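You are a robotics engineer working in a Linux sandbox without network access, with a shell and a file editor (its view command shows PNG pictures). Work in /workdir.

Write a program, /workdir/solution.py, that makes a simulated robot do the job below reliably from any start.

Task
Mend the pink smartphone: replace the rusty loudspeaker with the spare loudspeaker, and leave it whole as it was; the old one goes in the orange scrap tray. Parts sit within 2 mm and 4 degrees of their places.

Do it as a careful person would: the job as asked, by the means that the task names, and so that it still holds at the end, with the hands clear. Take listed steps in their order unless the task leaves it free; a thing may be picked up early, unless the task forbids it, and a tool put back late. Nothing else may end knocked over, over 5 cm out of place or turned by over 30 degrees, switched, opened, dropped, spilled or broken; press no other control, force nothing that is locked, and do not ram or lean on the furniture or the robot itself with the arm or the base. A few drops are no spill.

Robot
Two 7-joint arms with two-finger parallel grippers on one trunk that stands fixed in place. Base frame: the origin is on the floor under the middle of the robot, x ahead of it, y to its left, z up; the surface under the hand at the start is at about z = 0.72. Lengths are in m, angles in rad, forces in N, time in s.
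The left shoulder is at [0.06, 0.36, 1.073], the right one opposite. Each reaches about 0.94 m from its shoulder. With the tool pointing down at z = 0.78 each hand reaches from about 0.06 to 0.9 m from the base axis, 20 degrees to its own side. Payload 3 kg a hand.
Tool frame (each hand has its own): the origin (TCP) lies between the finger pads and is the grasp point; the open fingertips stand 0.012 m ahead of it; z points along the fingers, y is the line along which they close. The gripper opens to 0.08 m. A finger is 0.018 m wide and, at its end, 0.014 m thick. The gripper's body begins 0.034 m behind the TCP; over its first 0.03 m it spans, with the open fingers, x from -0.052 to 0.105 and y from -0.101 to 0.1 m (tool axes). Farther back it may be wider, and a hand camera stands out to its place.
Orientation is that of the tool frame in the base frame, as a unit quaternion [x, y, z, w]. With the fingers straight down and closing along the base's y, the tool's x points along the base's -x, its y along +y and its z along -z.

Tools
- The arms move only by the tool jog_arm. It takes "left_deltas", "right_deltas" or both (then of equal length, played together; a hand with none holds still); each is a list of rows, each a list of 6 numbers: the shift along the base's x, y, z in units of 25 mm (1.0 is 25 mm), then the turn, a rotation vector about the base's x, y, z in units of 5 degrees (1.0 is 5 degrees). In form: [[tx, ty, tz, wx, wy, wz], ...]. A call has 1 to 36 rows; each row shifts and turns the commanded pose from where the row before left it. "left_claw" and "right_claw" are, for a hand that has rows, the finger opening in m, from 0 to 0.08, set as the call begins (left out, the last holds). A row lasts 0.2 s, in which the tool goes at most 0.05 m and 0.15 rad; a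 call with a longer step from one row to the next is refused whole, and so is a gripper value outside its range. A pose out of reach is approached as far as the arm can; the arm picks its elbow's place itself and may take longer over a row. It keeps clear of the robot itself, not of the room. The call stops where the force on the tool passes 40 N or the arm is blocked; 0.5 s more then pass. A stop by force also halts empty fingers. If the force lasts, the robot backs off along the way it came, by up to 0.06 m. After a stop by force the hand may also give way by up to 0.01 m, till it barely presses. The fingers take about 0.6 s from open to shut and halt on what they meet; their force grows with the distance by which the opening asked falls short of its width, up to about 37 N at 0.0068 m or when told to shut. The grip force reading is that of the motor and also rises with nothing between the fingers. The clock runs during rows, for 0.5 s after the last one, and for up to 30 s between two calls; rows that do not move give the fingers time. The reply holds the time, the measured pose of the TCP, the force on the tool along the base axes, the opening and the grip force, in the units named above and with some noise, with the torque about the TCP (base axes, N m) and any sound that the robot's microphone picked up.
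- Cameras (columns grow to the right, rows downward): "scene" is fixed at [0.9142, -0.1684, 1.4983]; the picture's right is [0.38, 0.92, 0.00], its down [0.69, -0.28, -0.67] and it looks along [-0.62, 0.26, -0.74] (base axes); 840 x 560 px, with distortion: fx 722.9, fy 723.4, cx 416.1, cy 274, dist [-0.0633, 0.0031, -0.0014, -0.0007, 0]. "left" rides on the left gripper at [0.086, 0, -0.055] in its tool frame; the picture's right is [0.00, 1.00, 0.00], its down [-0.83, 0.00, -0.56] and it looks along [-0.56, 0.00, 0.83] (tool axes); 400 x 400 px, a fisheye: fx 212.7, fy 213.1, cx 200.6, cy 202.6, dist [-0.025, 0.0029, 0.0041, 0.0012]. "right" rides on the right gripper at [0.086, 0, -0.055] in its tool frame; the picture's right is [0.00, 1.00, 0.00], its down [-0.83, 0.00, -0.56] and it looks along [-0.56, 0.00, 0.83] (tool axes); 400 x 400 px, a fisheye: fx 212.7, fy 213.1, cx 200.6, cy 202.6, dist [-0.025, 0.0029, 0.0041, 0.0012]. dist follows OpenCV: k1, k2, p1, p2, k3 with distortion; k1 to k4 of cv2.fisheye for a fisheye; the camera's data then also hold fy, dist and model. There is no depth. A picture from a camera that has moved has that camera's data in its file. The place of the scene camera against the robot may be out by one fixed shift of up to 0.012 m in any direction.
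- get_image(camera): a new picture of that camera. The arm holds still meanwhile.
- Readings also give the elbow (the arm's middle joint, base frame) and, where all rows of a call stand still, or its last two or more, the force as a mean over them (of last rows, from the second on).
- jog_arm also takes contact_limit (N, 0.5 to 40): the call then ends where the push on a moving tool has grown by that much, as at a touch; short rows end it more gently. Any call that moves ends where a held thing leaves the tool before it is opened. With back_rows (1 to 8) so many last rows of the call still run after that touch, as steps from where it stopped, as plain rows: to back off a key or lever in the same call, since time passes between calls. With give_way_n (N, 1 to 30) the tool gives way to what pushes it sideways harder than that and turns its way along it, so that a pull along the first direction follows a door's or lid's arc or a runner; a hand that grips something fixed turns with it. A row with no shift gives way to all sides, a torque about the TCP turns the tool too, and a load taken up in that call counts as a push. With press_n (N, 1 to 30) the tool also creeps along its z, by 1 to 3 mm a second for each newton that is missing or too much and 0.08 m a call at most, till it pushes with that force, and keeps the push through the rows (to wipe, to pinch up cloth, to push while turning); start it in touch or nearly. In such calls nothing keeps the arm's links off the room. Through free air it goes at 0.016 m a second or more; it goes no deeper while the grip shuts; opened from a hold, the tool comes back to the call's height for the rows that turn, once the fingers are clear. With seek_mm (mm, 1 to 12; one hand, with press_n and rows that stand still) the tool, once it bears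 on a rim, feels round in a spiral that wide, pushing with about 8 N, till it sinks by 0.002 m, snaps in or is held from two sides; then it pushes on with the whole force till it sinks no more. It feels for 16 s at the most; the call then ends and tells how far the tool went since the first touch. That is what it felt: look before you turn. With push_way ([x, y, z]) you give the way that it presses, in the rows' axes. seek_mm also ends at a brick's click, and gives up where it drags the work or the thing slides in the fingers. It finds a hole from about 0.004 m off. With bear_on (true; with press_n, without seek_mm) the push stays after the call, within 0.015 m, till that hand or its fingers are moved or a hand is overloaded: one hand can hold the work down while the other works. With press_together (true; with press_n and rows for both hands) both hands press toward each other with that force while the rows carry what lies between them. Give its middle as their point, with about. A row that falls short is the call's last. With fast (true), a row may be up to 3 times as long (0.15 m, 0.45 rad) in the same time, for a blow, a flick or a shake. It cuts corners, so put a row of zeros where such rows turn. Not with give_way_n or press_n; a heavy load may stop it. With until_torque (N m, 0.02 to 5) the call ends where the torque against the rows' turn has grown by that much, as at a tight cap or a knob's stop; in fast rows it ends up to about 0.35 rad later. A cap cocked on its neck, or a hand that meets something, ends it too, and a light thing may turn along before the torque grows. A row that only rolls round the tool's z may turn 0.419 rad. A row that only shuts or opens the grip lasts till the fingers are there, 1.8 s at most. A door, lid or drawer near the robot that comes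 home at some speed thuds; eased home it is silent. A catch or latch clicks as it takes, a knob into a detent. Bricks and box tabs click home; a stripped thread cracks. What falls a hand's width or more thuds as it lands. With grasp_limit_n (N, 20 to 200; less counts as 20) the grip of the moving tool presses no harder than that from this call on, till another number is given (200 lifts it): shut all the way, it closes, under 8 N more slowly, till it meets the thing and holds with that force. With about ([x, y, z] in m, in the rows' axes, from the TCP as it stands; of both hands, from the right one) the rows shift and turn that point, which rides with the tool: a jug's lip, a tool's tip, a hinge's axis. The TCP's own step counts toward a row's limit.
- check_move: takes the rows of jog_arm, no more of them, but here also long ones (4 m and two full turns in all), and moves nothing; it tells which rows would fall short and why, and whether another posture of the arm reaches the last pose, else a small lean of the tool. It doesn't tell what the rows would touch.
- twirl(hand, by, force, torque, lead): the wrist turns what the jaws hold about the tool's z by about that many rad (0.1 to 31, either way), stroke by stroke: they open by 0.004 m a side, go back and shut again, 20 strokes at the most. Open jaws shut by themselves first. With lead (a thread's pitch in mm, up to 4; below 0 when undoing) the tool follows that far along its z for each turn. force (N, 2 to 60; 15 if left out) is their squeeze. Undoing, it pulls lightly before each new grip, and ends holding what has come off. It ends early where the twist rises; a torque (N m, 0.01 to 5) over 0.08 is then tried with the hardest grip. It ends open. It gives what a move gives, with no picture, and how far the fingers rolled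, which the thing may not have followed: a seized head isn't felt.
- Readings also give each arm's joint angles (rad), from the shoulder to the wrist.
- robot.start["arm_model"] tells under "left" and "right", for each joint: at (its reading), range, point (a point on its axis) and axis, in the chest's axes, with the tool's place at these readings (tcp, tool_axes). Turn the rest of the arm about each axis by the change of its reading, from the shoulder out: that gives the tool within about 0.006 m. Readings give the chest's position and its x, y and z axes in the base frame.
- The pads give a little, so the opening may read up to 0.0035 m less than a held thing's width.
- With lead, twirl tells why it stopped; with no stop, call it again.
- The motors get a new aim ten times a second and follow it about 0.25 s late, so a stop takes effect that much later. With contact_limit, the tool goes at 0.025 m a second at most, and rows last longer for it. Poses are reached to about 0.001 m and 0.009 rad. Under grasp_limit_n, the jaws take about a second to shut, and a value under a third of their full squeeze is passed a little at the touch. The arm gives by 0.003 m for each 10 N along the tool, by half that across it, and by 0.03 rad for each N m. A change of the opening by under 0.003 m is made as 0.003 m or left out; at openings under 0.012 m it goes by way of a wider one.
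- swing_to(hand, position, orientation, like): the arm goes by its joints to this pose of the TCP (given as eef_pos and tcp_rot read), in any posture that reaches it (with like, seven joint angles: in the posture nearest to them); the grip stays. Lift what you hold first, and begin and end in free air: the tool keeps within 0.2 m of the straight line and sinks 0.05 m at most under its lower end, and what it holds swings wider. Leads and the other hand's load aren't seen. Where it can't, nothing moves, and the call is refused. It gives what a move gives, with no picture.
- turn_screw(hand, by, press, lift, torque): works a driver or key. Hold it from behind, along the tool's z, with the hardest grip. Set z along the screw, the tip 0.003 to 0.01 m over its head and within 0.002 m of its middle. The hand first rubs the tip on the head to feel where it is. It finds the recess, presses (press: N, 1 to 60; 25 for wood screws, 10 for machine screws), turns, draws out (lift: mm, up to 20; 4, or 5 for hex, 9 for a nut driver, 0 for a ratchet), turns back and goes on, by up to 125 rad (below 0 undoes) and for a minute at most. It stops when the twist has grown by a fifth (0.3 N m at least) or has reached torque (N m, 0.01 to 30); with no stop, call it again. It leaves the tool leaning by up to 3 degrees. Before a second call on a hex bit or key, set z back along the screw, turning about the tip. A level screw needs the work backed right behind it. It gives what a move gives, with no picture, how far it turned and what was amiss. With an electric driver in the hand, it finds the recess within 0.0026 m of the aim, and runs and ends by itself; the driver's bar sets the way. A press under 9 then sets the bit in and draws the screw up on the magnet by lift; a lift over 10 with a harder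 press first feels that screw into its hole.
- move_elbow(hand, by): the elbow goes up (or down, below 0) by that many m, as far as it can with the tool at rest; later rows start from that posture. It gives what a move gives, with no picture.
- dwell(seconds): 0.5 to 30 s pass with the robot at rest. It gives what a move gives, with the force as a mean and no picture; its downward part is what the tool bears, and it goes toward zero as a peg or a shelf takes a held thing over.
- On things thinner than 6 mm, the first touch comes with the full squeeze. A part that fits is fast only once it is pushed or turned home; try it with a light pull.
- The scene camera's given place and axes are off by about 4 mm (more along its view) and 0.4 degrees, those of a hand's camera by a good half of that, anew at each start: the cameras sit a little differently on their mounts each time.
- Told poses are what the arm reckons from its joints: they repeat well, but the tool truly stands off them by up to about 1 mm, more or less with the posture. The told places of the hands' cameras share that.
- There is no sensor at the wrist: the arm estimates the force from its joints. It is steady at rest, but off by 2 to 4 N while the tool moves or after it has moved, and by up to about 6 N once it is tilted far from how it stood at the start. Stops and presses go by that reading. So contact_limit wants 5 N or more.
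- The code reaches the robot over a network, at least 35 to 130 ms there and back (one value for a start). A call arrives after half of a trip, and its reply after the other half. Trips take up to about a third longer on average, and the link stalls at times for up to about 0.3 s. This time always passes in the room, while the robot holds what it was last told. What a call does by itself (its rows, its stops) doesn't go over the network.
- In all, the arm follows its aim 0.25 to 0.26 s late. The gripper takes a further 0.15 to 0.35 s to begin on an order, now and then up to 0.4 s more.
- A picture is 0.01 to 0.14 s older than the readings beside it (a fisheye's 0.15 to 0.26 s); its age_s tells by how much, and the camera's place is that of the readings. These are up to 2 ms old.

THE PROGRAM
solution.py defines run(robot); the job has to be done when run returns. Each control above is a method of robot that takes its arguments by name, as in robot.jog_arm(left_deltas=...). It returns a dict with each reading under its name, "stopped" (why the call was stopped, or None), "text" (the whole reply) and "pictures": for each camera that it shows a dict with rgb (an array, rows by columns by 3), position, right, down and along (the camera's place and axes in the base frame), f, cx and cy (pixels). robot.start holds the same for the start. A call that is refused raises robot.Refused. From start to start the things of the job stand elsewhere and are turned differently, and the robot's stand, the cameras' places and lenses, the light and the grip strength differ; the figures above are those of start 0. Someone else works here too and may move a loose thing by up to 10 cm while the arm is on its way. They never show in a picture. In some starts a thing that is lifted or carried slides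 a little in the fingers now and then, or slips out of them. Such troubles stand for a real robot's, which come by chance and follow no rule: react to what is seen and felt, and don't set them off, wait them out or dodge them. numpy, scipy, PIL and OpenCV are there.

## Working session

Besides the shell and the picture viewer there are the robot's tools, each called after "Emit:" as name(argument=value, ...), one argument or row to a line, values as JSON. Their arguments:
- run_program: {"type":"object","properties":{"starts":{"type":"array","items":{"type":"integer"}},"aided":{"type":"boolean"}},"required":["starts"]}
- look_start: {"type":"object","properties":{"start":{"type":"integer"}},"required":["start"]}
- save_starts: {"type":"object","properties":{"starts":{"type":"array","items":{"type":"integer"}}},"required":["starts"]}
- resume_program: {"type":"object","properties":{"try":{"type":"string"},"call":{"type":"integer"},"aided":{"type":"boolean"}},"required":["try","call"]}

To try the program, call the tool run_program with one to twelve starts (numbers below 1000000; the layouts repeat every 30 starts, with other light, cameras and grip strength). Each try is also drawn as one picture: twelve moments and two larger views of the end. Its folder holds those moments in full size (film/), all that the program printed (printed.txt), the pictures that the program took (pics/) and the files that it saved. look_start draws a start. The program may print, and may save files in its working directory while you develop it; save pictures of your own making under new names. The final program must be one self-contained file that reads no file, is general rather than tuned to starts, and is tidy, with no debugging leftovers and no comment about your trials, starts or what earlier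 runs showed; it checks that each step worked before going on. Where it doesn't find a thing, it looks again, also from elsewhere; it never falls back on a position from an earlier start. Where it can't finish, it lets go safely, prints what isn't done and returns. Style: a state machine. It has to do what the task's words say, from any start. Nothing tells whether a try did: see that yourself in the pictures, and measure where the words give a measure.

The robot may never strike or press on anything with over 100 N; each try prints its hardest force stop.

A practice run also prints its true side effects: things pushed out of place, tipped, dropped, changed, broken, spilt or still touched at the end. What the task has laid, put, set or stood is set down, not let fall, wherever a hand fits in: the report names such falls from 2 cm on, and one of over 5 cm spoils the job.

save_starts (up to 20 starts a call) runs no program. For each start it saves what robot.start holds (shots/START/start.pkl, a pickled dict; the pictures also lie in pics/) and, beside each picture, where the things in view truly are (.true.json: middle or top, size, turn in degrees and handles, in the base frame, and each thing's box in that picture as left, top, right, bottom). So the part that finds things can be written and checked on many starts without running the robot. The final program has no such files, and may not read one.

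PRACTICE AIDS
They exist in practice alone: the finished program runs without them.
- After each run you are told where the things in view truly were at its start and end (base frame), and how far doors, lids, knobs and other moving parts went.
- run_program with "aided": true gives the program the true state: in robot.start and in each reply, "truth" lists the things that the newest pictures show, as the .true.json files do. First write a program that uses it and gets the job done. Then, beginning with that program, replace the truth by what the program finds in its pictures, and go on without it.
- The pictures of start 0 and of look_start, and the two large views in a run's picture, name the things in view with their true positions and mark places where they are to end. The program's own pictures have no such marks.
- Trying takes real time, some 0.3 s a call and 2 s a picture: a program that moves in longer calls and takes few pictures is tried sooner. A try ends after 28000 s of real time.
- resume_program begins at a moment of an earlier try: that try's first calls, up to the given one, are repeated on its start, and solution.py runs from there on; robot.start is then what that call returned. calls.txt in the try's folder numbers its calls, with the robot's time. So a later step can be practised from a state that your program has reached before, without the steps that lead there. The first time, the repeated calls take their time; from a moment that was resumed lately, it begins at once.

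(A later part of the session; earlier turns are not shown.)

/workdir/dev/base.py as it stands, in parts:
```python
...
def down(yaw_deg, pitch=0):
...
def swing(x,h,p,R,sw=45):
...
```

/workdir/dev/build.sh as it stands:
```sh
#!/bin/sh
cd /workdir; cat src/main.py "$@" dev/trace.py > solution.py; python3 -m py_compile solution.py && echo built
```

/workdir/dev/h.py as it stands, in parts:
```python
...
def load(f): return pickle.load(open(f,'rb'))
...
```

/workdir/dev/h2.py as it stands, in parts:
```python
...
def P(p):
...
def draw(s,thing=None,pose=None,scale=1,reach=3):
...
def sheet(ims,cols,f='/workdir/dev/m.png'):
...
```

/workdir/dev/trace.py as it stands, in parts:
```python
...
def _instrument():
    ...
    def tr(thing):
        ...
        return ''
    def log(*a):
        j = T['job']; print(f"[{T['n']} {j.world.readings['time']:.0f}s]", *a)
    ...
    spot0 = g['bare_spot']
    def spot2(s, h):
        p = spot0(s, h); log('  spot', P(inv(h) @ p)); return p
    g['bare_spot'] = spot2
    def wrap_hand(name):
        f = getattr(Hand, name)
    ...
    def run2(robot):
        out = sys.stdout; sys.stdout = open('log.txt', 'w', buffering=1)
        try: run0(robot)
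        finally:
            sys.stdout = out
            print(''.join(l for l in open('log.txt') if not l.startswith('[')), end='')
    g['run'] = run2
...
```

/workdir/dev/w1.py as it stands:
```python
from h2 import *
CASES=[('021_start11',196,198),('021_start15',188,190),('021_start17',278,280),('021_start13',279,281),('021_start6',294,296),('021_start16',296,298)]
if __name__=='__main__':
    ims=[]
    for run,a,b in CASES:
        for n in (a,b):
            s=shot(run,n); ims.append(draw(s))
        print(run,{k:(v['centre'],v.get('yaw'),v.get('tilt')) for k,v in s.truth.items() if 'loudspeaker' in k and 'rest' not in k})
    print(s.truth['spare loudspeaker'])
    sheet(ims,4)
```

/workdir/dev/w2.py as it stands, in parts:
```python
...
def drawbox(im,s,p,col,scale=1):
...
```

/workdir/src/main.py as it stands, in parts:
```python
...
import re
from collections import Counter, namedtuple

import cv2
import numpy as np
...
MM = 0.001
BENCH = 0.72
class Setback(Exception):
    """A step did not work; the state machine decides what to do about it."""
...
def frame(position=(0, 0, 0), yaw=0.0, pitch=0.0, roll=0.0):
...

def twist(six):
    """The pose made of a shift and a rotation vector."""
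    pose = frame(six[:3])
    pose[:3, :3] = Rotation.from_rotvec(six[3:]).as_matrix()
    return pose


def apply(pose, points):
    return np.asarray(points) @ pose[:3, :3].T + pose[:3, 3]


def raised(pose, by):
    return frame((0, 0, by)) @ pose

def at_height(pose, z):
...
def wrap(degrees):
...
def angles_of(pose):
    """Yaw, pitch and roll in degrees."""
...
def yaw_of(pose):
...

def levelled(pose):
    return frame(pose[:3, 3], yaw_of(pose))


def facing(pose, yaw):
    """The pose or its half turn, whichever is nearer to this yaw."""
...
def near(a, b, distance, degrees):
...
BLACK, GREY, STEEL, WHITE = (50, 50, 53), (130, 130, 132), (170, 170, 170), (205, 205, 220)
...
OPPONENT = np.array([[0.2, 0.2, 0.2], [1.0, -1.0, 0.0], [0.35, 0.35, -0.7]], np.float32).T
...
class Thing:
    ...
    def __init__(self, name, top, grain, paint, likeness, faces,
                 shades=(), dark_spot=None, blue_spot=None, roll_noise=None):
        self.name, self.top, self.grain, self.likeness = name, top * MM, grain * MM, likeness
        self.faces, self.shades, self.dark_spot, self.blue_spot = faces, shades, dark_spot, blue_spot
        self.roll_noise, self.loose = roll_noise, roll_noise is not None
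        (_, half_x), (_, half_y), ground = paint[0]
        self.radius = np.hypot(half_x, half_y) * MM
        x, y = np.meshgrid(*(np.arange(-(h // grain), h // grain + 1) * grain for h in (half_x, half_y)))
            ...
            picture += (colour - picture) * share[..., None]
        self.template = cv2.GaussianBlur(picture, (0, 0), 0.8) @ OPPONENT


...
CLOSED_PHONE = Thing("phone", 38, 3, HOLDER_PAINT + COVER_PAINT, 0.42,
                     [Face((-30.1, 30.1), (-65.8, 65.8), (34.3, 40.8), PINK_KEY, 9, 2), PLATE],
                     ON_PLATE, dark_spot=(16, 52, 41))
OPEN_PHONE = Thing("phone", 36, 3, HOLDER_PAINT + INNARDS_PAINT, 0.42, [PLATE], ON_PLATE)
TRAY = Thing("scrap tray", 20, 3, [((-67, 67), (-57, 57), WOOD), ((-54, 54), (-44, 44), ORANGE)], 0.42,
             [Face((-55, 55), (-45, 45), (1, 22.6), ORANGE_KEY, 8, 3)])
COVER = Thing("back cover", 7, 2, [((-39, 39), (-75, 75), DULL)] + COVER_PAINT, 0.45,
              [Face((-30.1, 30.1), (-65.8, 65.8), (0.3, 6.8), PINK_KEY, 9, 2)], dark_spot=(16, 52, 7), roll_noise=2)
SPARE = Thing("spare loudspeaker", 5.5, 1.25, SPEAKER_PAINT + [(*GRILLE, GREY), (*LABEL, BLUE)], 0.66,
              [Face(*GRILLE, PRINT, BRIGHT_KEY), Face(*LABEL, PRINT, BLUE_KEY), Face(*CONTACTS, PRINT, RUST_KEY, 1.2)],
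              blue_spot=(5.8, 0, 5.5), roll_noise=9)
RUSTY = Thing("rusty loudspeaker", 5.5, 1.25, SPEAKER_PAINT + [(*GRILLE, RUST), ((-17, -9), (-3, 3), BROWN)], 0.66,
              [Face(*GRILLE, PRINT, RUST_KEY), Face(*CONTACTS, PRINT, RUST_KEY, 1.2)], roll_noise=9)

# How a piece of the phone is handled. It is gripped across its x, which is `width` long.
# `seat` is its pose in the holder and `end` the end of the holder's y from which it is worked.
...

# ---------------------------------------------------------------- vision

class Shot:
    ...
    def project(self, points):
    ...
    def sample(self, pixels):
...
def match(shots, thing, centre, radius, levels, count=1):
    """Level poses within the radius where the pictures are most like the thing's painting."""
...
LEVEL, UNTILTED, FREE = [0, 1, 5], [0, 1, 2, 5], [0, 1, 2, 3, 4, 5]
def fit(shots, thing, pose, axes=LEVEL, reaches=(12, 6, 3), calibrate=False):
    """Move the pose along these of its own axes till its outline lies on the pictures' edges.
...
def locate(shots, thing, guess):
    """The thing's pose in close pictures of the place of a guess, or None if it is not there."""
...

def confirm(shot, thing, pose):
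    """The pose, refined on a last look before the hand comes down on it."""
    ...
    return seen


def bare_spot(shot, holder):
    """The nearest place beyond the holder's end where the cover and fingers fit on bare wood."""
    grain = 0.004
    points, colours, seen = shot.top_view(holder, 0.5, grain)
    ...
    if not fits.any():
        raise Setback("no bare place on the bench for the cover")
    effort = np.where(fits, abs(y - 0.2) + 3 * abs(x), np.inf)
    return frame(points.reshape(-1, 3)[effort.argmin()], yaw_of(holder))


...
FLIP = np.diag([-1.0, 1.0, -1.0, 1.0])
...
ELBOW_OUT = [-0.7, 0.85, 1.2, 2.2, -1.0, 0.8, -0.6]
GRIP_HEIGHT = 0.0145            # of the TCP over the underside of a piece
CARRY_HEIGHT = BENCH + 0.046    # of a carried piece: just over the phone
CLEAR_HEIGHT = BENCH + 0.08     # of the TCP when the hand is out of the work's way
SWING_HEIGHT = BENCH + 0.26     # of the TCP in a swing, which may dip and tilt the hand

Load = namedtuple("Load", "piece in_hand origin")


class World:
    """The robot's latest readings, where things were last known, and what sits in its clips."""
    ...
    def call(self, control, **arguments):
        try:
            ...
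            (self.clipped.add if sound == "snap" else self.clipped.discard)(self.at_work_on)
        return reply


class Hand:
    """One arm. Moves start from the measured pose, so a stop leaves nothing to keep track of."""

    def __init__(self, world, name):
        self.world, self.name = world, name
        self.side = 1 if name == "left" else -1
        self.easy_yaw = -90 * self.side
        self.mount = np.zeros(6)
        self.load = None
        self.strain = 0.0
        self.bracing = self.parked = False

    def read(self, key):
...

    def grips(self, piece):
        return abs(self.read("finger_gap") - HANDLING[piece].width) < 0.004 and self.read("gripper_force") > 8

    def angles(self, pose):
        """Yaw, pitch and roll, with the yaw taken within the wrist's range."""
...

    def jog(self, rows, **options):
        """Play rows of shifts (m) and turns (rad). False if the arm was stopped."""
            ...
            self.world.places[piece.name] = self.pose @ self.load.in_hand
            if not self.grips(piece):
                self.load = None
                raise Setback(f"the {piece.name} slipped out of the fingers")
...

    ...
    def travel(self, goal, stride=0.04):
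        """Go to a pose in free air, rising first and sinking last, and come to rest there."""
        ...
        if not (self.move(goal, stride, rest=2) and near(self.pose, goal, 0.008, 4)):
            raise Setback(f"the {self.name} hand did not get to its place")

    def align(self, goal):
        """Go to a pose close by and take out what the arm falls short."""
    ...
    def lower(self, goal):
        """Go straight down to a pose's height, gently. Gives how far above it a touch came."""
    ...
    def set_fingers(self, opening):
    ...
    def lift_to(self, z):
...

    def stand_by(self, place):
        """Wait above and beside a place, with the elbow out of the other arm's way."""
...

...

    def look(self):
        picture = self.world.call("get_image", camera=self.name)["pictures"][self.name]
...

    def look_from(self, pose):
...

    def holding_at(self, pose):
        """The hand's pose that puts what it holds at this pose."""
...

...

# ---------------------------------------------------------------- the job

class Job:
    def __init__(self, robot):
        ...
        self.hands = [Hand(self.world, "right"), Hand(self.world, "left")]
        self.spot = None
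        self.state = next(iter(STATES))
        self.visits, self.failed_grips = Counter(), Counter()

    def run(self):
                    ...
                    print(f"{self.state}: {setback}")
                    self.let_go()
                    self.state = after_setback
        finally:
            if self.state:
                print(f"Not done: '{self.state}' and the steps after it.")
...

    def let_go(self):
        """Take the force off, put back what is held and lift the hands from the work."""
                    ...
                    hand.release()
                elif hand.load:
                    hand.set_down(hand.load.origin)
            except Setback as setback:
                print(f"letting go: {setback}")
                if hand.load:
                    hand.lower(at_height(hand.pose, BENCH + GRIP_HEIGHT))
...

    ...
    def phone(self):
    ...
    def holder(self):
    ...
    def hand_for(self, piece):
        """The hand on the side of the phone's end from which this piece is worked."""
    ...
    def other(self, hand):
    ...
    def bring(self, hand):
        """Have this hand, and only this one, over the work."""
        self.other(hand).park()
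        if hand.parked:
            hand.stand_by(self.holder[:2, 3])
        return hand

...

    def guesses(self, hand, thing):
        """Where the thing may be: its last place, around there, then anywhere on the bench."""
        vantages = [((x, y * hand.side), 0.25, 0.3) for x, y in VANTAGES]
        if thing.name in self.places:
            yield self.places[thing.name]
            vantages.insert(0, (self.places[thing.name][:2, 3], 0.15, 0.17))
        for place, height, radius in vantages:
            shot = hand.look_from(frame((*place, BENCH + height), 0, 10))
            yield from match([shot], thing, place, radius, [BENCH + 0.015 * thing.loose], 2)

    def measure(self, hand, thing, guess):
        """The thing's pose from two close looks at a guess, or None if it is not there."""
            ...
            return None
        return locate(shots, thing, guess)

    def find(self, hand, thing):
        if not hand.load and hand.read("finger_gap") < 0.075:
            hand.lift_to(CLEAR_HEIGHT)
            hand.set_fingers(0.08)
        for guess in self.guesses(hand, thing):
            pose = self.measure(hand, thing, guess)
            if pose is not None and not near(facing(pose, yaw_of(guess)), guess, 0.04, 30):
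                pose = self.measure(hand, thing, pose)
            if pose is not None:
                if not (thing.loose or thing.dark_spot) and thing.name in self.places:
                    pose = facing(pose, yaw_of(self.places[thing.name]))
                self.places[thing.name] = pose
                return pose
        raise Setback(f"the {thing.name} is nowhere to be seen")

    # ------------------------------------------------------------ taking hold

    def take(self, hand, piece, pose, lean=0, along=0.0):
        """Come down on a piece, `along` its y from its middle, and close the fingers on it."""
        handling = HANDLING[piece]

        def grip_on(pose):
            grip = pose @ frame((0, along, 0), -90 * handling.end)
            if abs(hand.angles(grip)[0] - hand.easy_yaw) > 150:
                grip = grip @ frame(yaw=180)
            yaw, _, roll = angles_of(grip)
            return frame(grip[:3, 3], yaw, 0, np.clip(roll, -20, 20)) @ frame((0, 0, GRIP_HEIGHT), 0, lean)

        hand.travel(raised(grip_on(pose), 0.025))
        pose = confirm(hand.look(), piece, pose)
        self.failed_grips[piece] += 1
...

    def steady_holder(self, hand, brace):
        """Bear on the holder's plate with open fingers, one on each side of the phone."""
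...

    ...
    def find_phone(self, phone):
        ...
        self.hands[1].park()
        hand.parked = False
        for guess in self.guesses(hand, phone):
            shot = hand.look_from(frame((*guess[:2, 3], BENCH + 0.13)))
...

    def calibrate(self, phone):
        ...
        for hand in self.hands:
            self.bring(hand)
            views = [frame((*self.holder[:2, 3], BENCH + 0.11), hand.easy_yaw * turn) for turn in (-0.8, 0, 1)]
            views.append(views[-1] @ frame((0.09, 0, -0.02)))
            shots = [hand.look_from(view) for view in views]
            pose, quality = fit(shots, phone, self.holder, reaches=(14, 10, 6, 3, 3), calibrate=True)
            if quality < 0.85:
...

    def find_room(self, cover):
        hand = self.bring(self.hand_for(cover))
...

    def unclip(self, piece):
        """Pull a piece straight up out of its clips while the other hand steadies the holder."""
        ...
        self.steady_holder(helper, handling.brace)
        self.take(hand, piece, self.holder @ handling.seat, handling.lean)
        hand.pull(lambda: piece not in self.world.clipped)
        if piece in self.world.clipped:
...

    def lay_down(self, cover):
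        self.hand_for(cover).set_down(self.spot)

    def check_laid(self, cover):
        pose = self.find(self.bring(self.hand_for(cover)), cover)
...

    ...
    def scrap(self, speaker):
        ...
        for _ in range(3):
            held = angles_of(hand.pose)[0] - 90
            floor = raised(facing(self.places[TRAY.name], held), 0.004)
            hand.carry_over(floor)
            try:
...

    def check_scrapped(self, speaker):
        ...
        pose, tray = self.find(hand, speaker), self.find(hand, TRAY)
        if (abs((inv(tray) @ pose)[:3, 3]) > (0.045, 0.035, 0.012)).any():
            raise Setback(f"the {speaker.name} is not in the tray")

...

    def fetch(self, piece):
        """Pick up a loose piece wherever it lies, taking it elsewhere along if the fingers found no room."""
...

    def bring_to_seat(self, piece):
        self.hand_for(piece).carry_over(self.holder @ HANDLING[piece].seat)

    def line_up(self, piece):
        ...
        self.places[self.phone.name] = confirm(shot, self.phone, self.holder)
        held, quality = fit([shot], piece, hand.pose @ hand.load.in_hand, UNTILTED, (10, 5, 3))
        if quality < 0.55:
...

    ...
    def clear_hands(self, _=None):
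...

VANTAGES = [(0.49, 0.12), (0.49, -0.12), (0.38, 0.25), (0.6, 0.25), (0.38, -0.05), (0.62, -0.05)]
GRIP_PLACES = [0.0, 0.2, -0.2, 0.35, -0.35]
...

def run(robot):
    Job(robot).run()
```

View /workdir/dev/m.png

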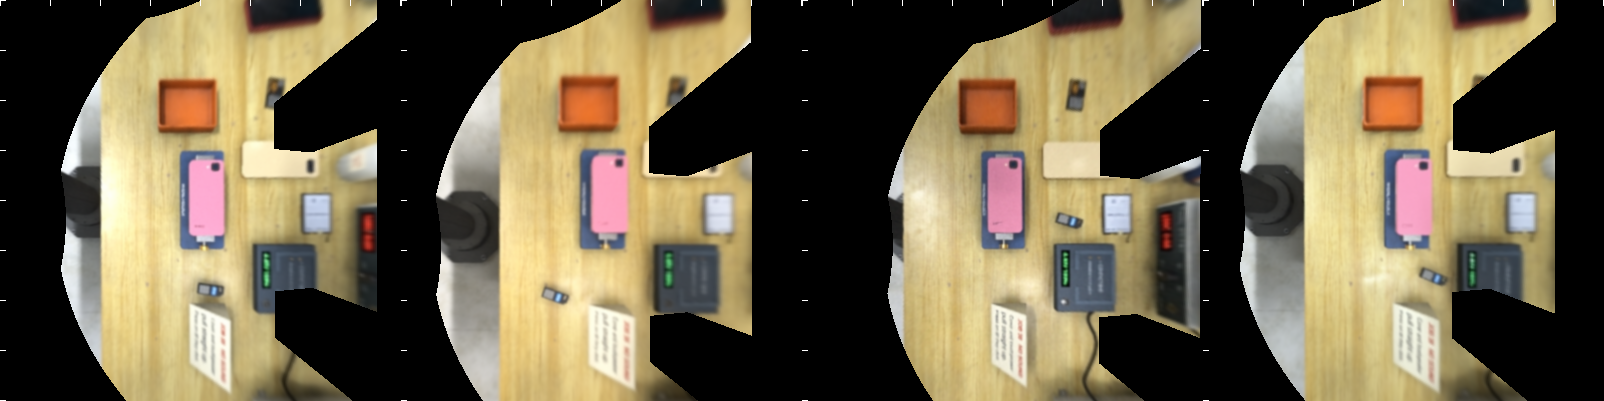

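```bash
cd /workdir; cp src/main.py dev/main_v2.py; cat > dev/patch1.py <<'E'
s=open('/workdir/dev/main_v2.py').read()
def rep(a,b,n=1):
    global s
    assert s.count(a)==n,(s.count(a),a)
    s=s.replace(a,b)
def between(a,b,new):
    global s
    i=s.index(a); j=s.index(b,i); s=s[:i]+new+s[j:]

rep("from collections import Counter, namedtuple\n","from collections import Counter, namedtuple\nfrom contextlib import suppress\n")
between('def twist(six):','def apply(','''def twist(six):
    """The pose made of a shift and a rotation vector, or one for each row of these."""
    pose = np.tile(np.eye(4), (*six.shape[:-1], 1, 1))
    pose[..., :3, 3] = six[..., :3]
    pose[..., :3, :3] = Rotation.from_rotvec(six[..., 3:]).as_matrix()
    return pose


def lattice(*spans):
    return np.stack(np.meshgrid(*spans), -1).reshape(-1, len(spans))


''')
rep('''def levelled(pose):''','''def tilt_of(pose):
    return np.degrees(np.arccos(np.clip(pose[2, 2], -1, 1)))


def levelled(pose):''')
rep('''        self.template = cv2.GaussianBlur(picture, (0, 0), 0.8) @ OPPONENT
''','''        picture = cv2.GaussianBlur(picture, (0, 0), 0.8)
        self.template = picture @ OPPONENT
        dots = np.dstack([x * MM, y * MM, np.full(x.shape, self.top), picture])[4:-4:4, 4:-4:4]
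        self.dots, self.dot_colours = np.hsplit(dots.reshape(-1, 6), 2)
''')
between('# How a piece of the phone is handled.','# ---------------------------------------------------------------- vision','''# What stands up from the bench and may be in the fingers' way: x from and to, y from and to, height (mm).
RELIEF = {OPEN_PHONE: [(-42, 42, -95, 95, 12), (-30, 30, -66, 66, 35.5), (-17, 17, -81, 81, 34), (-9, 9, -99, -80, 36)],
          TRAY: [(-55, 55, -45, 45, 4), (-55, -51, -45, 45, 24), (51, 55, -45, 45, 24),
                 (-55, 55, -45, -41, 24), (-55, 55, 41, 45, 24)]}

# How a piece of the phone is handled. It is fitted with a grip across its x.
# `seat` is its pose in the holder and `end` the end of the holder's y from which it is worked.
# `brace` is where the other hand steadies the holder; the hands lean apart to clear each other.
# `aside` is where, seen from the holder, it is best laid down.
Handling = namedtuple("Handling", "size seat end lean brace aside")
SPEAKER_HANDLING = Handling(np.array([50, 20, 5.5]) * MM, frame((0, -0.050, 0.034)), -1, 0,
                            frame((0, 0.042, 0.0285), -90, -20), (-0.14, -0.15))
COVER_HANDLING = Handling(np.array([60, 132, 7]) * MM, frame((0, 0, 0.034)), 1, -20,
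                          frame((0, -0.070, 0.0285), 90, -20), (0, 0.2))
HANDLING = {SPARE: SPEAKER_HANDLING, RUSTY: SPEAKER_HANDLING, COVER: COVER_HANDLING}


def on_box(piece, shares):
    """Points of a piece's box, given from -1 to 1 along each side."""
    return (shares + (0, 0, 1)) * HANDLING[piece].size / 2


def lowest(piece, pose):
    return apply(pose, on_box(piece, lattice(*[(-1, 1)] * 3)))[:, 2].min()


''')
rep('''def confirm(shot, thing, pose):''','''def agreement(shots, piece, poses, ground, band):
    """How well each pose explains the pictures, by a loudspeaker's dark outline and its print."""
    def placed(points):
        return points @ poses[:, :3, :3].swapaxes(1, 2) + poses[:, None, :3, 3]

    def tones(shot, points):
        return np.log(np.maximum(shot.sample(shot.project(placed(points))), 40))

    shares = lattice(np.linspace(-1, 1, 7), np.linspace(-1, 1, 4), (-1, 0, 1))
    shares = shares[abs(np.trunc(shares)).sum(1) == 2]
    edges, outward = on_box(piece, shares), np.trunc(shares)
    scores = []
    for shot in shots:
        eye = (inv(poses) @ np.r_[shot.eye, 1])[:, None, :3]
        outline = ((eye - edges) * outward > 0).sum(-1) == 1
        inner, outer = (tones(shot, edges + k * outward).max(-1) for k in (-0.0012, band))
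        contrast = (np.clip((outer - inner) / 0.6, 0, 1) * outline).sum(1) / outline.sum(1)
        error = tones(shot, piece.dots) - np.log(np.where(eye[..., 2:] > piece.top, piece.dot_colours, BLACK))
        alike = np.exp(-(error.mean(-1) / 0.5) ** 2 - (error.std(-1) / 0.15) ** 2).mean(1)
        scores.append(contrast * alike)
    points = placed(edges)
    sunk = np.maximum(ground(points) - points[..., 2] - band, 0).mean(1)
    return np.mean(scores, axis=0) - sunk / 0.005


def locate_tumbled(shots, piece, place, ground):
    """A fallen loudspeaker's pose at any tilt, or None: the best of many tries, each improved by chance steps."""
    chance = np.random.default_rng(0)
    poses = []
    for _ in range(12):
        shifts = chance.uniform((-0.07, -0.07, 0.003), (0.07, 0.07, 0.04), (20000, 3)) + (*place[:2], BENCH)
        tries = twist(np.hstack([shifts, Rotation.random(len(shifts), chance).as_rotvec()]))
        poses.extend(tries[np.argsort(agreement(shots, piece, tries, ground, 0.004))[-20:]])
    for spread in np.geomspace(1, 0.08, 14):
        steps = twist(chance.normal(0, spread, (60, 6)) * (0.004, 0.004, 0.004, 0.5, 0.25, 0.2))
        tries = np.array(poses)[:, None] @ np.vstack([[np.eye(4)], steps])
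        scores = agreement(shots, piece, tries.reshape(-1, 4, 4), ground, 0.001 + 0.003 * spread).reshape(len(poses), -1)
        poses = tries[np.arange(len(poses)), scores.argmax(1)]
    return poses[scores.max(1).argmax()] if scores.max() > 0.3 else None


def confirm(shot, thing, pose):''')
between('def bare_spot(shot, holder):','    grain = 0.004','''def bare_spot(shot, holder, wanted):
    """The place nearest to the wanted one where a piece and the fingers fit on bare wood."""
''')
rep('raise Setback("no bare place on the bench for the cover")','raise Setback("there is no bare place on the bench")')
rep("abs(y - 0.2) + 3 * abs(x)","abs(y - wanted[1]) + 3 * abs(x - wanted[0])")

# ---- motion
rep('''CARRY_HEIGHT = BENCH''','''TIP_REACH = 0.0135              # of the fingertips beyond the TCP
LEANS = range(-35, 53)          # of the hand, in degrees, with the fingertips down at the bench
CARRY_HEIGHT = BENCH''')
rep('''Load = namedtuple("Load", "piece in_hand origin")
''','''Grip = namedtuple("Grip", "pose width square")
Load = namedtuple("Load", "piece width in_hand origin")


def grips_on(piece, pose, ground):
    """Grips from above that leave the fingers room, the best first. A square one will do for fitting."""
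    size, ranked = HANDLING[piece].size, []
    shares = lattice(*[np.linspace(-1, 1, 21)] * 3)
    for axis, width in enumerate(size):
        across = pose[:3, axis]
        if width > 0.065 or abs(across[2]) > 0.65:
            continue
        roll = np.clip(np.degrees(np.arcsin(across[2])), -15, 15)
        middle = frame(apply(pose, on_box(piece, np.zeros(3))), np.degrees(np.arctan2(-across[0], across[1])), 0, roll)
        sides = np.array([apply(inv(middle) @ pose, on_box(piece, shares[shares[:, axis] == end])) for end in (-1, 1)])
        beside = width / 2 + np.linspace(0.001, 0.021, 8)
        tips = lattice(np.linspace(-0.01, 0.01, 8), np.r_[-beside, beside], [-TIP_REACH])
        for share in (0, 0.2, -0.2, 0.4, -0.4, 0.6, -0.6):
            along = share * np.ptp(sides[..., 0])
            in_reach = abs(sides[..., 0] - along) < 0.009
            if not in_reach.any():
                continue
            grip = middle @ frame((along, 0, sides[in_reach][:, 2].min() + GRIP_HEIGHT))
            points = apply(grip, tips)
            grip = raised(grip, max((ground(points) - points[:, 2]).max(), 0))
            pinched = in_reach & (apply(inv(grip) @ middle, sides)[..., 2] > 0.001 - TIP_REACH)
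            area = pinched.mean(1).min() * size.prod() / width / MM ** 2
            if area > 10:
                ranked.append(((-min(area, 40), abs(share), axis), Grip(grip, width, axis == 0 and tilt_of(pose) < 10)))
    return [grip for _, grip in sorted(ranked, key=lambda entry: entry[0])]
''')
rep('''        return reply


class Hand:''','''        return reply

    def ground(self, points):
        """The height of the bench, or of what is known to stand on it, under these points."""
        height = np.zeros(points.shape[:-1])
        for thing, blocks in RELIEF.items():
            if thing.name in self.places:
                x, y, _ = np.moveaxis(apply(inv(self.places[thing.name]), points), -1, 0) / MM
                for x0, x1, y0, y1, top in blocks:
                    height = np.maximum(height, top * ((x0 < x) & (x < x1) & (y0 < y) & (y < y1)))
        return BENCH + height * MM


class Hand:''')
rep("self.bracing = self.parked = False","self.bracing = self.parked = self.poised = False")
between('    def grips(self, piece):','    def angles(','''    def grips(self, width):
        return abs(self.read("finger_gap") - width) < 0.004 and self.read("gripper_force") > 8

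''')
rep("if not self.grips(piece):\n                self.load = None","if not self.grips(self.load.width):\n                self.load = None")
rep('''            raise Setback(f"the {self.name} hand did not get to its place")''','''            self.poised = False
            raise Setback(f"the {self.name} hand did not get to its place")''')
between('    def stand_by(self, place):','    def look(self):','''    def swing(self, x, y):
        """Go high over a place by the joints, with the elbow out of the other arm's way."""
        self.parked = False
        self.lift_to(SWING_HEIGHT)
        tool = frame((x, y, SWING_HEIGHT), self.easy_yaw) @ FLIP
        reply = self.world.call("swing_to", hand=self.name, position=tool[:3, 3].tolist(), like=ELBOW_OUT,
                                orientation=Rotation.from_matrix(tool[:3, :3]).as_quat().tolist())
        if reply["stopped"]:
            raise Setback(f"the {self.name} arm was stopped in a swing")

    def stand_by(self, place):
        self.swing(place[0], place[1] + 0.24 * self.side)
        self.poised = True

    def park(self):
        if not self.parked:
            try:
                self.travel(frame((0.45, 0.5 * self.side, SWING_HEIGHT), self.easy_yaw))
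            except Setback:
                self.swing(0.45, 0.5 * self.side)
            self.parked, self.poised = True, False

''')
between('    def holding_at(self, pose):','# ---------------------------------------------------------------- the job','''    def look_round(self, place):
        """Pictures of a place with the wrist turned three ways, and one from straight above."""
        views = [frame((*place[:2], BENCH + 0.11), self.easy_yaw * turn) for turn in (-0.8, 0, 1)]
        return [self.look_from(view) for view in views + [views[-1] @ frame((0.09, 0, -0.02))]]

    @property
    def held(self):
        if not self.load:
            raise Setback(f"the {self.name} hand is empty")
        return self.load

    def holding_at(self, pose):
        """The hand's pose that puts what it holds at this pose."""
        return pose @ inv(self.held.in_hand)

    def lying_on(self, place, leans=(0,)):
        """The pose of what is held on a place, as nearly face up as these leans of the hand bring it."""
        hand = facing(place @ frame(yaw=90), self.easy_yaw)
        poses = sorted((hand @ frame(pitch=lean) @ self.held.in_hand for lean in leans), key=tilt_of)
        pose = poses[0] if tilt_of(poses[0]) < 102 else poses[-1]
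        pose[:2, 3] = place[:2, 3]
        return raised(pose, place[2, 3] - lowest(self.held.piece, pose))

    def carry_over(self, pose):
        """Bring what is held to just above a pose, clear of the phone and no higher than need be."""
        goal, piece = self.holding_at(pose), self.held.piece
        now = self.pose @ self.held.in_hand
        height = max(CARRY_HEIGHT, lowest(piece, self.held.origin) + 0.012, lowest(piece, pose) + 0.012)
        self.lift_to(self.height + height - lowest(piece, now))
        self.travel(raised(goal, height - lowest(piece, pose)), 0.02)

    def release(self):
        """Open just wide enough and go straight up."""
        width, self.load = self.held.width, None
        self.set_fingers(width + 0.009)
        self.lift_to(CLEAR_HEIGHT)

    def set_down(self, pose):
        self.carry_over(pose)
        if self.lower(self.holding_at(pose)) > 0.009:
            raise Setback(f"something is in the way under the {self.held.piece.name}")
        self.release()


''')

# ---- job
rep("        self.spot = None\n","        self.spots = {}\n")
rep('''                self.let_go()
                self.clear_hands()
''','''                self.let_go()
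                with suppress(Setback):
                    self.clear_hands()
''')
rep('''                if hand.load:
                    hand.lower(at_height(hand.pose, BENCH + GRIP_HEIGHT))
                    hand.release()
            hand.lift_to(CLEAR_HEIGHT)
''','''                with suppress(Setback):
                    if hand.load:
                        hand.lower(at_height(hand.pose, BENCH + GRIP_HEIGHT))
                        hand.release()
            with suppress(Setback):
                hand.lift_to(CLEAR_HEIGHT)
''')
rep("        if hand.parked:\n            hand.stand_by","        if not hand.poised:\n            hand.stand_by")
between('    def guesses(self, hand, thing):','    def measure(self','''    def guesses(self, hand, thing):
        """Where the thing may be, by looks from several places; none far from the work counts."""
        work = self.places.get(self.phone.name)
        for x, y in VANTAGES:
            place = (x, y * hand.side)
            shot = hand.look_from(frame((*place, BENCH + 0.25), 0, 10))
            for guess in match([shot], thing, place, 0.3, [BENCH + 0.015 * thing.loose], 2):
                if work is None or norm((guess - work)[:2, 3]) < 0.3:
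                    yield guess

''')
between('        return locate(shots, thing, guess)','    # ------------------------------------------------------------ taking hold','''        return locate(shots, thing, guess)

    def sightings(self, hand, thing):
        """Poses, or None: at the thing's last place, round there, tumbled there, then elsewhere."""
        def measured(guess):
            pose = self.measure(hand, thing, guess)
            if pose is None or near(facing(pose, yaw_of(guess)), guess, 0.04, 30):
                return pose
            return self.measure(hand, thing, pose)

        if thing.name in self.places:
            last = self.places[thing.name]
            yield measured(last)
            shot = hand.look_from(frame((*last[:2, 3], BENCH + 0.15), 0, 10))
            yield from map(measured, match([shot], thing, last[:2, 3], 0.17, [BENCH + 0.015 * thing.loose], 2))
            if thing in (SPARE, RUSTY):
                yield locate_tumbled(hand.look_round(last[:2, 3]), thing, last[:2, 3], self.world.ground)
        yield from map(measured, self.guesses(hand, thing))

    def find(self, hand, thing):
        if not hand.load and hand.read("finger_gap") < 0.075:
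            hand.lift_to(CLEAR_HEIGHT)
            hand.set_fingers(0.08)
        for pose in self.sightings(hand, thing):
            if pose is not None:
                if not (thing.loose or thing.dark_spot) and thing.name in self.places:
                    pose = facing(pose, yaw_of(self.places[thing.name]))
                self.places[thing.name] = pose
                return pose
        raise Setback(f"the {thing.name} is nowhere to be seen")

''')
between('    def take(self, hand, piece, pose','    def steady_holder(','''    def next_grip(self, piece):
        """The best grip on a loose piece that has not failed yet, turned to suit the wrist."""
        pose, hand = self.places[piece.name], self.hand_for(piece)
        grips = grips_on(piece, pose, self.world.ground)
        if not grips:
            raise Setback(f"the fingers have no room at the {piece.name}")
        grip = grips[self.failed_grips[piece] % len(grips)]
        if grip.square:
            as_fitted = facing(grip.pose, yaw_of(pose) - 90 * HANDLING[piece].end)
            if abs(hand.angles(as_fitted)[0] - hand.easy_yaw) < 150:
                return grip._replace(pose=as_fitted)
        turned = facing(grip.pose, hand.easy_yaw)
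        if tilt_of(pose) > 160 and piece in self.spots and norm((pose - self.spots[piece])[:3, 3]) < 0.03:
            turned = turned @ frame((0, 0, -0.012), 0, LEANS[0]) @ frame((0, 0, 0.012))
            turned = at_height(turned, BENCH + 0.016)
        return grip._replace(pose=turned)

    def take(self, hand, piece, pose, grip):
        """Come down on a piece and close the fingers on it."""
        in_hand = inv(grip.pose) @ pose
        above = max(grip.pose[2, 3] + 0.025, BENCH + 0.06)
        hand.travel(at_height(grip.pose, above))
        if grip.square:
            pose = confirm(hand.look(), piece, pose)
        goal = pose @ inv(in_hand)
        self.failed_grips[piece] += 1
        hand.set_fingers(grip.width + 0.012)
        hand.align(at_height(goal, above))
        if hand.lower(goal) > 0.004:
            raise Setback(f"something is in the fingers' way at the {piece.name}")
        hand.set_fingers(0.0)
        if not hand.grips(grip.width):
            hand.set_fingers(grip.width + 0.012)
            raise Setback(f"the fingers missed the {piece.name}")
        in_hand[[0, 2], 3] = (inv(hand.pose) @ pose)[[0, 2], 3]
        hand.load = Load(piece, grip.width, in_hand, pose)
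        self.failed_grips[piece] = 0

''')
rep("        hand.parked = False\n        for guess in self.guesses(hand, phone):","        self.places.pop(phone.name, None)\n        hand.parked, hand.poised = False, True\n        for guess in self.guesses(hand, phone):")
between("            self.bring(hand)\n            views =","            pose, quality = fit(shots, phone, self.holder","            shots = self.bring(hand).look_round(self.holder[:2, 3])\n")
between('    def find_room(self, cover):','    def unclip(','''    def find_room(self, piece):
        hand, (x, y) = self.bring(self.hand_for(piece)), HANDLING[piece].aside
        over = apply(self.holder, (0, y * (0.8 + 0.15 * (self.visits[self.state] % 3)), 0.27))
        self.spots[piece] = bare_spot(hand.look_from(frame(over, 0, 10)), self.holder, (x, y))

''')
rep("        self.take(hand, piece, self.holder @ handling.seat, handling.lean)\n","""        seat = self.holder @ handling.seat
        grip = seat @ frame((0, 0, GRIP_HEIGHT), -90 * handling.end, handling.lean)
        self.take(hand, piece, seat, Grip(grip, handling.size[0], True))
""")
between('    def lay_down(self, cover):','    def check_laid(','''    def lay_down(self, piece):
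        """Set a piece on its bare spot. One that is held face down ends on its edge, or flat for another go."""
        hand = self.hand_for(piece)
        hand.set_down(hand.lying_on(self.spots[piece], LEANS))

''')
rep('''            held = angles_of(hand.pose)[0] - 90
            floor = raised(facing(self.places[TRAY.name], held), 0.004)
''','''            floor = hand.lying_on(raised(self.places[TRAY.name], 0.004))
''')
rep("(0.045, 0.035, 0.012)","(0.045, 0.037, 0.02)")
between('    def fetch(self, piece):','    def bring_to_seat(','''    def check_lie(self, piece):
        self.find(self.bring(self.hand_for(piece)), piece)
        if not self.next_grip(piece).square:
            raise Setback(f"the {piece.name} cannot be gripped squarely as it lies")

    def fetch(self, piece):
        if piece in self.world.clipped:
            raise Setback(f"the {piece.name} sits in its clips")
        self.take(self.hand_for(piece), piece, self.places[piece.name], self.next_grip(piece))

    def regain(self, piece):
        self.find(self.bring(self.hand_for(piece)), piece)
        self.fetch(piece)

''')
rep("hand.pose @ hand.load.in_hand, UNTILTED","hand.pose @ hand.held.in_hand, UNTILTED")
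between('VANTAGES = [','def run(robot):','''def fitting(piece, name, afterwards):
    """The states that take a loose piece into its clips."""
    return {
        f"measure for {name}": (Job.measure_holder, piece, f"look at {name}", f"measure for {name}"),
        f"look at {name}": (Job.check_lie, piece, f"fetch {name}", f"find room to right {name}"),
        f"find room to right {name}": (Job.find_room, piece, f"pick up {name}", f"find room to right {name}"),
        f"pick up {name}": (Job.regain, piece, f"right {name}", f"press {name}"),
        f"right {name}": (Job.lay_down, piece, f"measure for {name}", f"measure for {name}"),
        f"fetch {name}": (Job.fetch, piece, f"bring {name}", f"press {name}"),
        f"bring {name}": (Job.bring_to_seat, piece, f"line up {name}", f"press {name}"),
        f"line up {name}": (Job.line_up, piece, f"insert {name}", f"measure for {name}"),
        f"insert {name}": (Job.insert, piece, f"press {name}", f"press {name}"),
        f"press {name}": (Job.press_home, piece, f"inspect {name}", f"measure for {name}"),
        f"inspect {name}": (Job.inspect, piece, afterwards, f"inspect {name}"),
    }


VANTAGES = [(0.49, 0.12), (0.49, -0.12), (0.38, 0.25), (0.6, 0.25), (0.38, -0.05), (0.62, -0.05)]
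MOST_VISITS = 12

# state: (action, its thing, the next state, the state after a setback)
STATES = {
    "find the phone": (Job.find_phone, CLOSED_PHONE, "calibrate", "find the phone"),
    "calibrate": (Job.calibrate, CLOSED_PHONE, "find the tray", "find the phone"),
    "find the tray": (Job.find_tray, TRAY, "find room", "find the tray"),
    "find room": (Job.find_room, COVER, "unclip the cover", "find room"),

    "unclip the cover": (Job.unclip, COVER, "lay the cover down", "unclip the cover"),
    "lay the cover down": (Job.lay_down, COVER, "check the laid cover", "check the laid cover"),
    "check the laid cover": (Job.check_laid, COVER, "unclip the rusty one", "find other room"),
    "find other room": (Job.find_room, COVER, "regain the cover", "find other room"),
    "regain the cover": (Job.regain, COVER, "lay the cover down", "unclip the cover"),

    "unclip the rusty one": (Job.unclip, RUSTY, "scrap the rusty one", "unclip the rusty one"),
    "scrap the rusty one": (Job.scrap, RUSTY, "check the tray", "check the tray"),
    "check the tray": (Job.check_scrapped, RUSTY, "measure for the spare", "regain the rusty one"),
    "regain the rusty one": (Job.regain, RUSTY, "scrap the rusty one", "unclip the rusty one"),

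    **fitting(SPARE, "the spare", "measure for the cover"),
    **fitting(COVER, "the cover", "clear the hands"),

    "clear the hands": (Job.clear_hands, None, None, "clear the hands"),
}


''')
open('/workdir/src/main.py','w').write(s)
E
python3 dev/patch1.py && python3 -m py_compile src/main.py && cd dev && cat > w4.py <<'E'
from h2 import *
from w1 import CASES
from w2 import drawbox
import time,types
class R: start={}
def world(s):
    w=World(R); w.places=s.d['places']; return w
if __name__=='__main__':
    ims=[]
    for run,a,b in CASES:
        ss=[shot(run,a),shot(run,b)]; pc=RUSTY if a<200 else SPARE; k=pc.name; w=world(ss[0])
        t0=time.time(); g=ss[0].d['places'][k]
        p=locate_tumbled(ss,pc,g[:2,3],w.ground); tr=ss[1].truth[k]
        print(run,tr['centre'],tr['yaw']+90,tr['tilt'],f'{time.time()-t0:.1f}s')
        if p is not None:
            c=p@frame((0,0,.00275)); print('   ',P(c),round(tilt_of(p)),agreement(ss,pc,p[None],w.ground,.0012).round(2))
            for gr in grips_on(pc,p,w.ground)[:3]: print('      grip',P(gr.pose),gr.width,gr.square)
        for s in ss:
            im=draw(s)
            if p is not None: drawbox(im,s,c,(0,255,0))
            ims.append(im)
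    sheet(ims,4)
E
python3 w4.py
```

```text
021_start11 [0.426, 0.082, 0.723] 193.0 180 15.6s
    (426.0 82.3 722.9|-168.2 -0.6 -171.7) 172 [0.73]
      grip (426.1 82.3 734.0|101.8 0.0 0.6) 0.05 False
      grip (427.0 78.3 734.0|101.8 0.0 0.6) 0.05 False
      grip (427.8 74.2 734.5|101.8 0.0 0.6) 0.05 False
021_start15 [0.531, 0.038, 0.73] -78.0 90 14.1s
    (530.6 37.1 729.4|179.0 1.7 75.0) 75 [0.7]
      grip (530.5 37.1 734.9|89.0 0.0 -1.7) 0.05 False
      grip (530.5 39.2 734.9|89.0 0.0 -1.7) 0.05 False
      grip (530.4 35.0 734.9|89.0 0.0 -1.7) 0.05 False
021_start17 [0.354, -0.036, 0.74] 0.0 48 14.0s
    (353.7 -35.6 740.0|0.5 -47.4 -0.3) 47 [0.7]
      grip (353.7 -35.6 745.6|0.3 0.0 -0.2) 0.02 False
      grip (346.2 -35.7 734.3|0.3 0.0 -0.2) 0.02 False
      grip (338.6 -35.7 734.3|0.3 0.0 -0.2) 0.02 False
021_start13 [0.525, -0.244, 0.731] 60.0 18 14.1s
    (524.7 -244.6 732.0|58.9 -15.8 7.7) 18 [0.7]
      grip (525.8 -245.2 741.0|61.0 0.0 7.4) 0.02 False
      grip (530.9 -236.7 744.4|61.0 0.0 7.4) 0.02 False
      grip (520.6 -253.7 738.3|61.0 0.0 7.4) 0.02 False
021_start6 [0.368, -0.02, 0.737] 1.0 0 13.7s
    (368.0 -24.1 743.4|-10.0 -18.1 32.9) 37 [0.47]
      grip (358.3 -24.9 745.6|1.4 0.0 15.0) 0.02 False
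      grip (348.6 -24.7 743.9|1.4 0.0 15.0) 0.02 False
      grip (364.6 -35.5 748.6|-100.0 0.0 15.0) 0.05 False
021_start16 [0.498, -0.034, 0.759] 4.0 6 13.5s
    (516.3 -33.7 776.0|86.9 51.6 179.2) 128 [0.57]
      grip (516.4 -33.7 775.1|-92.5 0.0 0.5) 0.02 False
      grip (516.4 -31.2 773.2|177.9 0.0 -15.0) 0.0055 False
      grip (516.0 -40.8 784.9|-92.5 0.0 0.5) 0.02 False
```

```bash
cd /workdir; cat > dev/inject.py <<'E'


# ======================= dev fault injection =======================
def _inject(plan):
    import random
    st = {'job': None, 'rng': None, 'left': dict(plan)}
    init = Job.__init__
    def init2(self, robot):
        init(self, robot); st['job'] = self
        st['rng'] = random.Random(int(sum(robot.start['left_eef_pos']) * 1e4 + sum(robot.start['right_eef_pos']) * 1e5) + SEED)
    Job.__init__ = init2
    carry = Hand.carry_over
    def carry2(self, pose):
        state = st['job'].state
        here = self.pose @ self.load.in_hand if self.load else None
        if st['left'].get(state, 0) > 0 and self.load and tilt_of(here) < 10 and norm((pose - here)[:2, 3]) > 0.03:
            st['left'][state] -= 1
            f = st['rng'].uniform(*RANGE.get(state, (0.1, 0.9)))
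            way = (pose - here)[:3, 3] * (1, 1, 0); step = way / norm(way) * 0.02
            mid = frame(here[:3, 3] + f * way - 0.5 * step, yaw_of(here) + f * wrap(yaw_of(pose) - yaw_of(here)))
            carry(self, mid)
            rel = (inv(st['job'].holder) @ self.pose @ self.load.in_hand)[:3, 3] * 1e3
            print(f"  DROP in '{state}' at {rel.round()}")
            self.jog([[*step, 0, 0, 0]] * 2 + [[0] * 6] * 2, **{f"{self.name}_claw": 0.08})
        carry(self, pose)
    Hand.carry_over = carry2
SEED = 0
RANGE = {'scrap the rusty one': (0.45, 0.9), 'bring the spare': (0.3, 0.85)}
_inject({'lay the cover down': 0, 'scrap the rusty one': 1, 'bring the spare': 2, 'bring the cover': 0})
E
python3 - <<'E'
s=open('/workdir/dev/trace.py').read()
s=s.replace("""    def spot2(s, h):
        p = spot0(s, h); log('  spot', P(inv(h) @ p)); return p
    g['bare_spot'] = spot2
""","""    def spot2(s, h, w):
        p = spot0(s, h, w); log('  spot', P(inv(h) @ p)); return p
    g['bare_spot'] = spot2
    tumbled0 = g['locate_tumbled']
    def tumbled2(shots, piece, place, ground):
        p = tumbled0(shots, piece, place, ground)
        log('  tumbled', piece.name, [s.n for s in shots], 'none' if p is None else f"{P(p @ frame((0, 0, .00275)))} t{tilt_of(p):.0f} {agreement(shots, piece, p[None], ground, .0012)[0]:.2f}", tr(piece))
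        return p
    g['locate_tumbled'] = tumbled2
    take0 = Job.take
    def take2(self, hand, piece, pose, grip):
        log('  take', piece.name, P(pose), 'grip', P(grip.pose), grip.width, grip.square, tr(piece)); return take0(self, hand, piece, pose, grip)
    Job.take = take2
""")
s=s.replace("def log(*a):","def log(*a):")
s=s.replace("print(''.join(l for l in open('log.txt') if not l.startswith('[')), end='')","print(''.join([l for l in open('log.txt') if not l.startswith('[')][-g.get('TAIL', 4):]), end='')")
open('/workdir/dev/trace.py','w').write(s)
E
dev/build.sh dev/inject.py
```

```text
built
```

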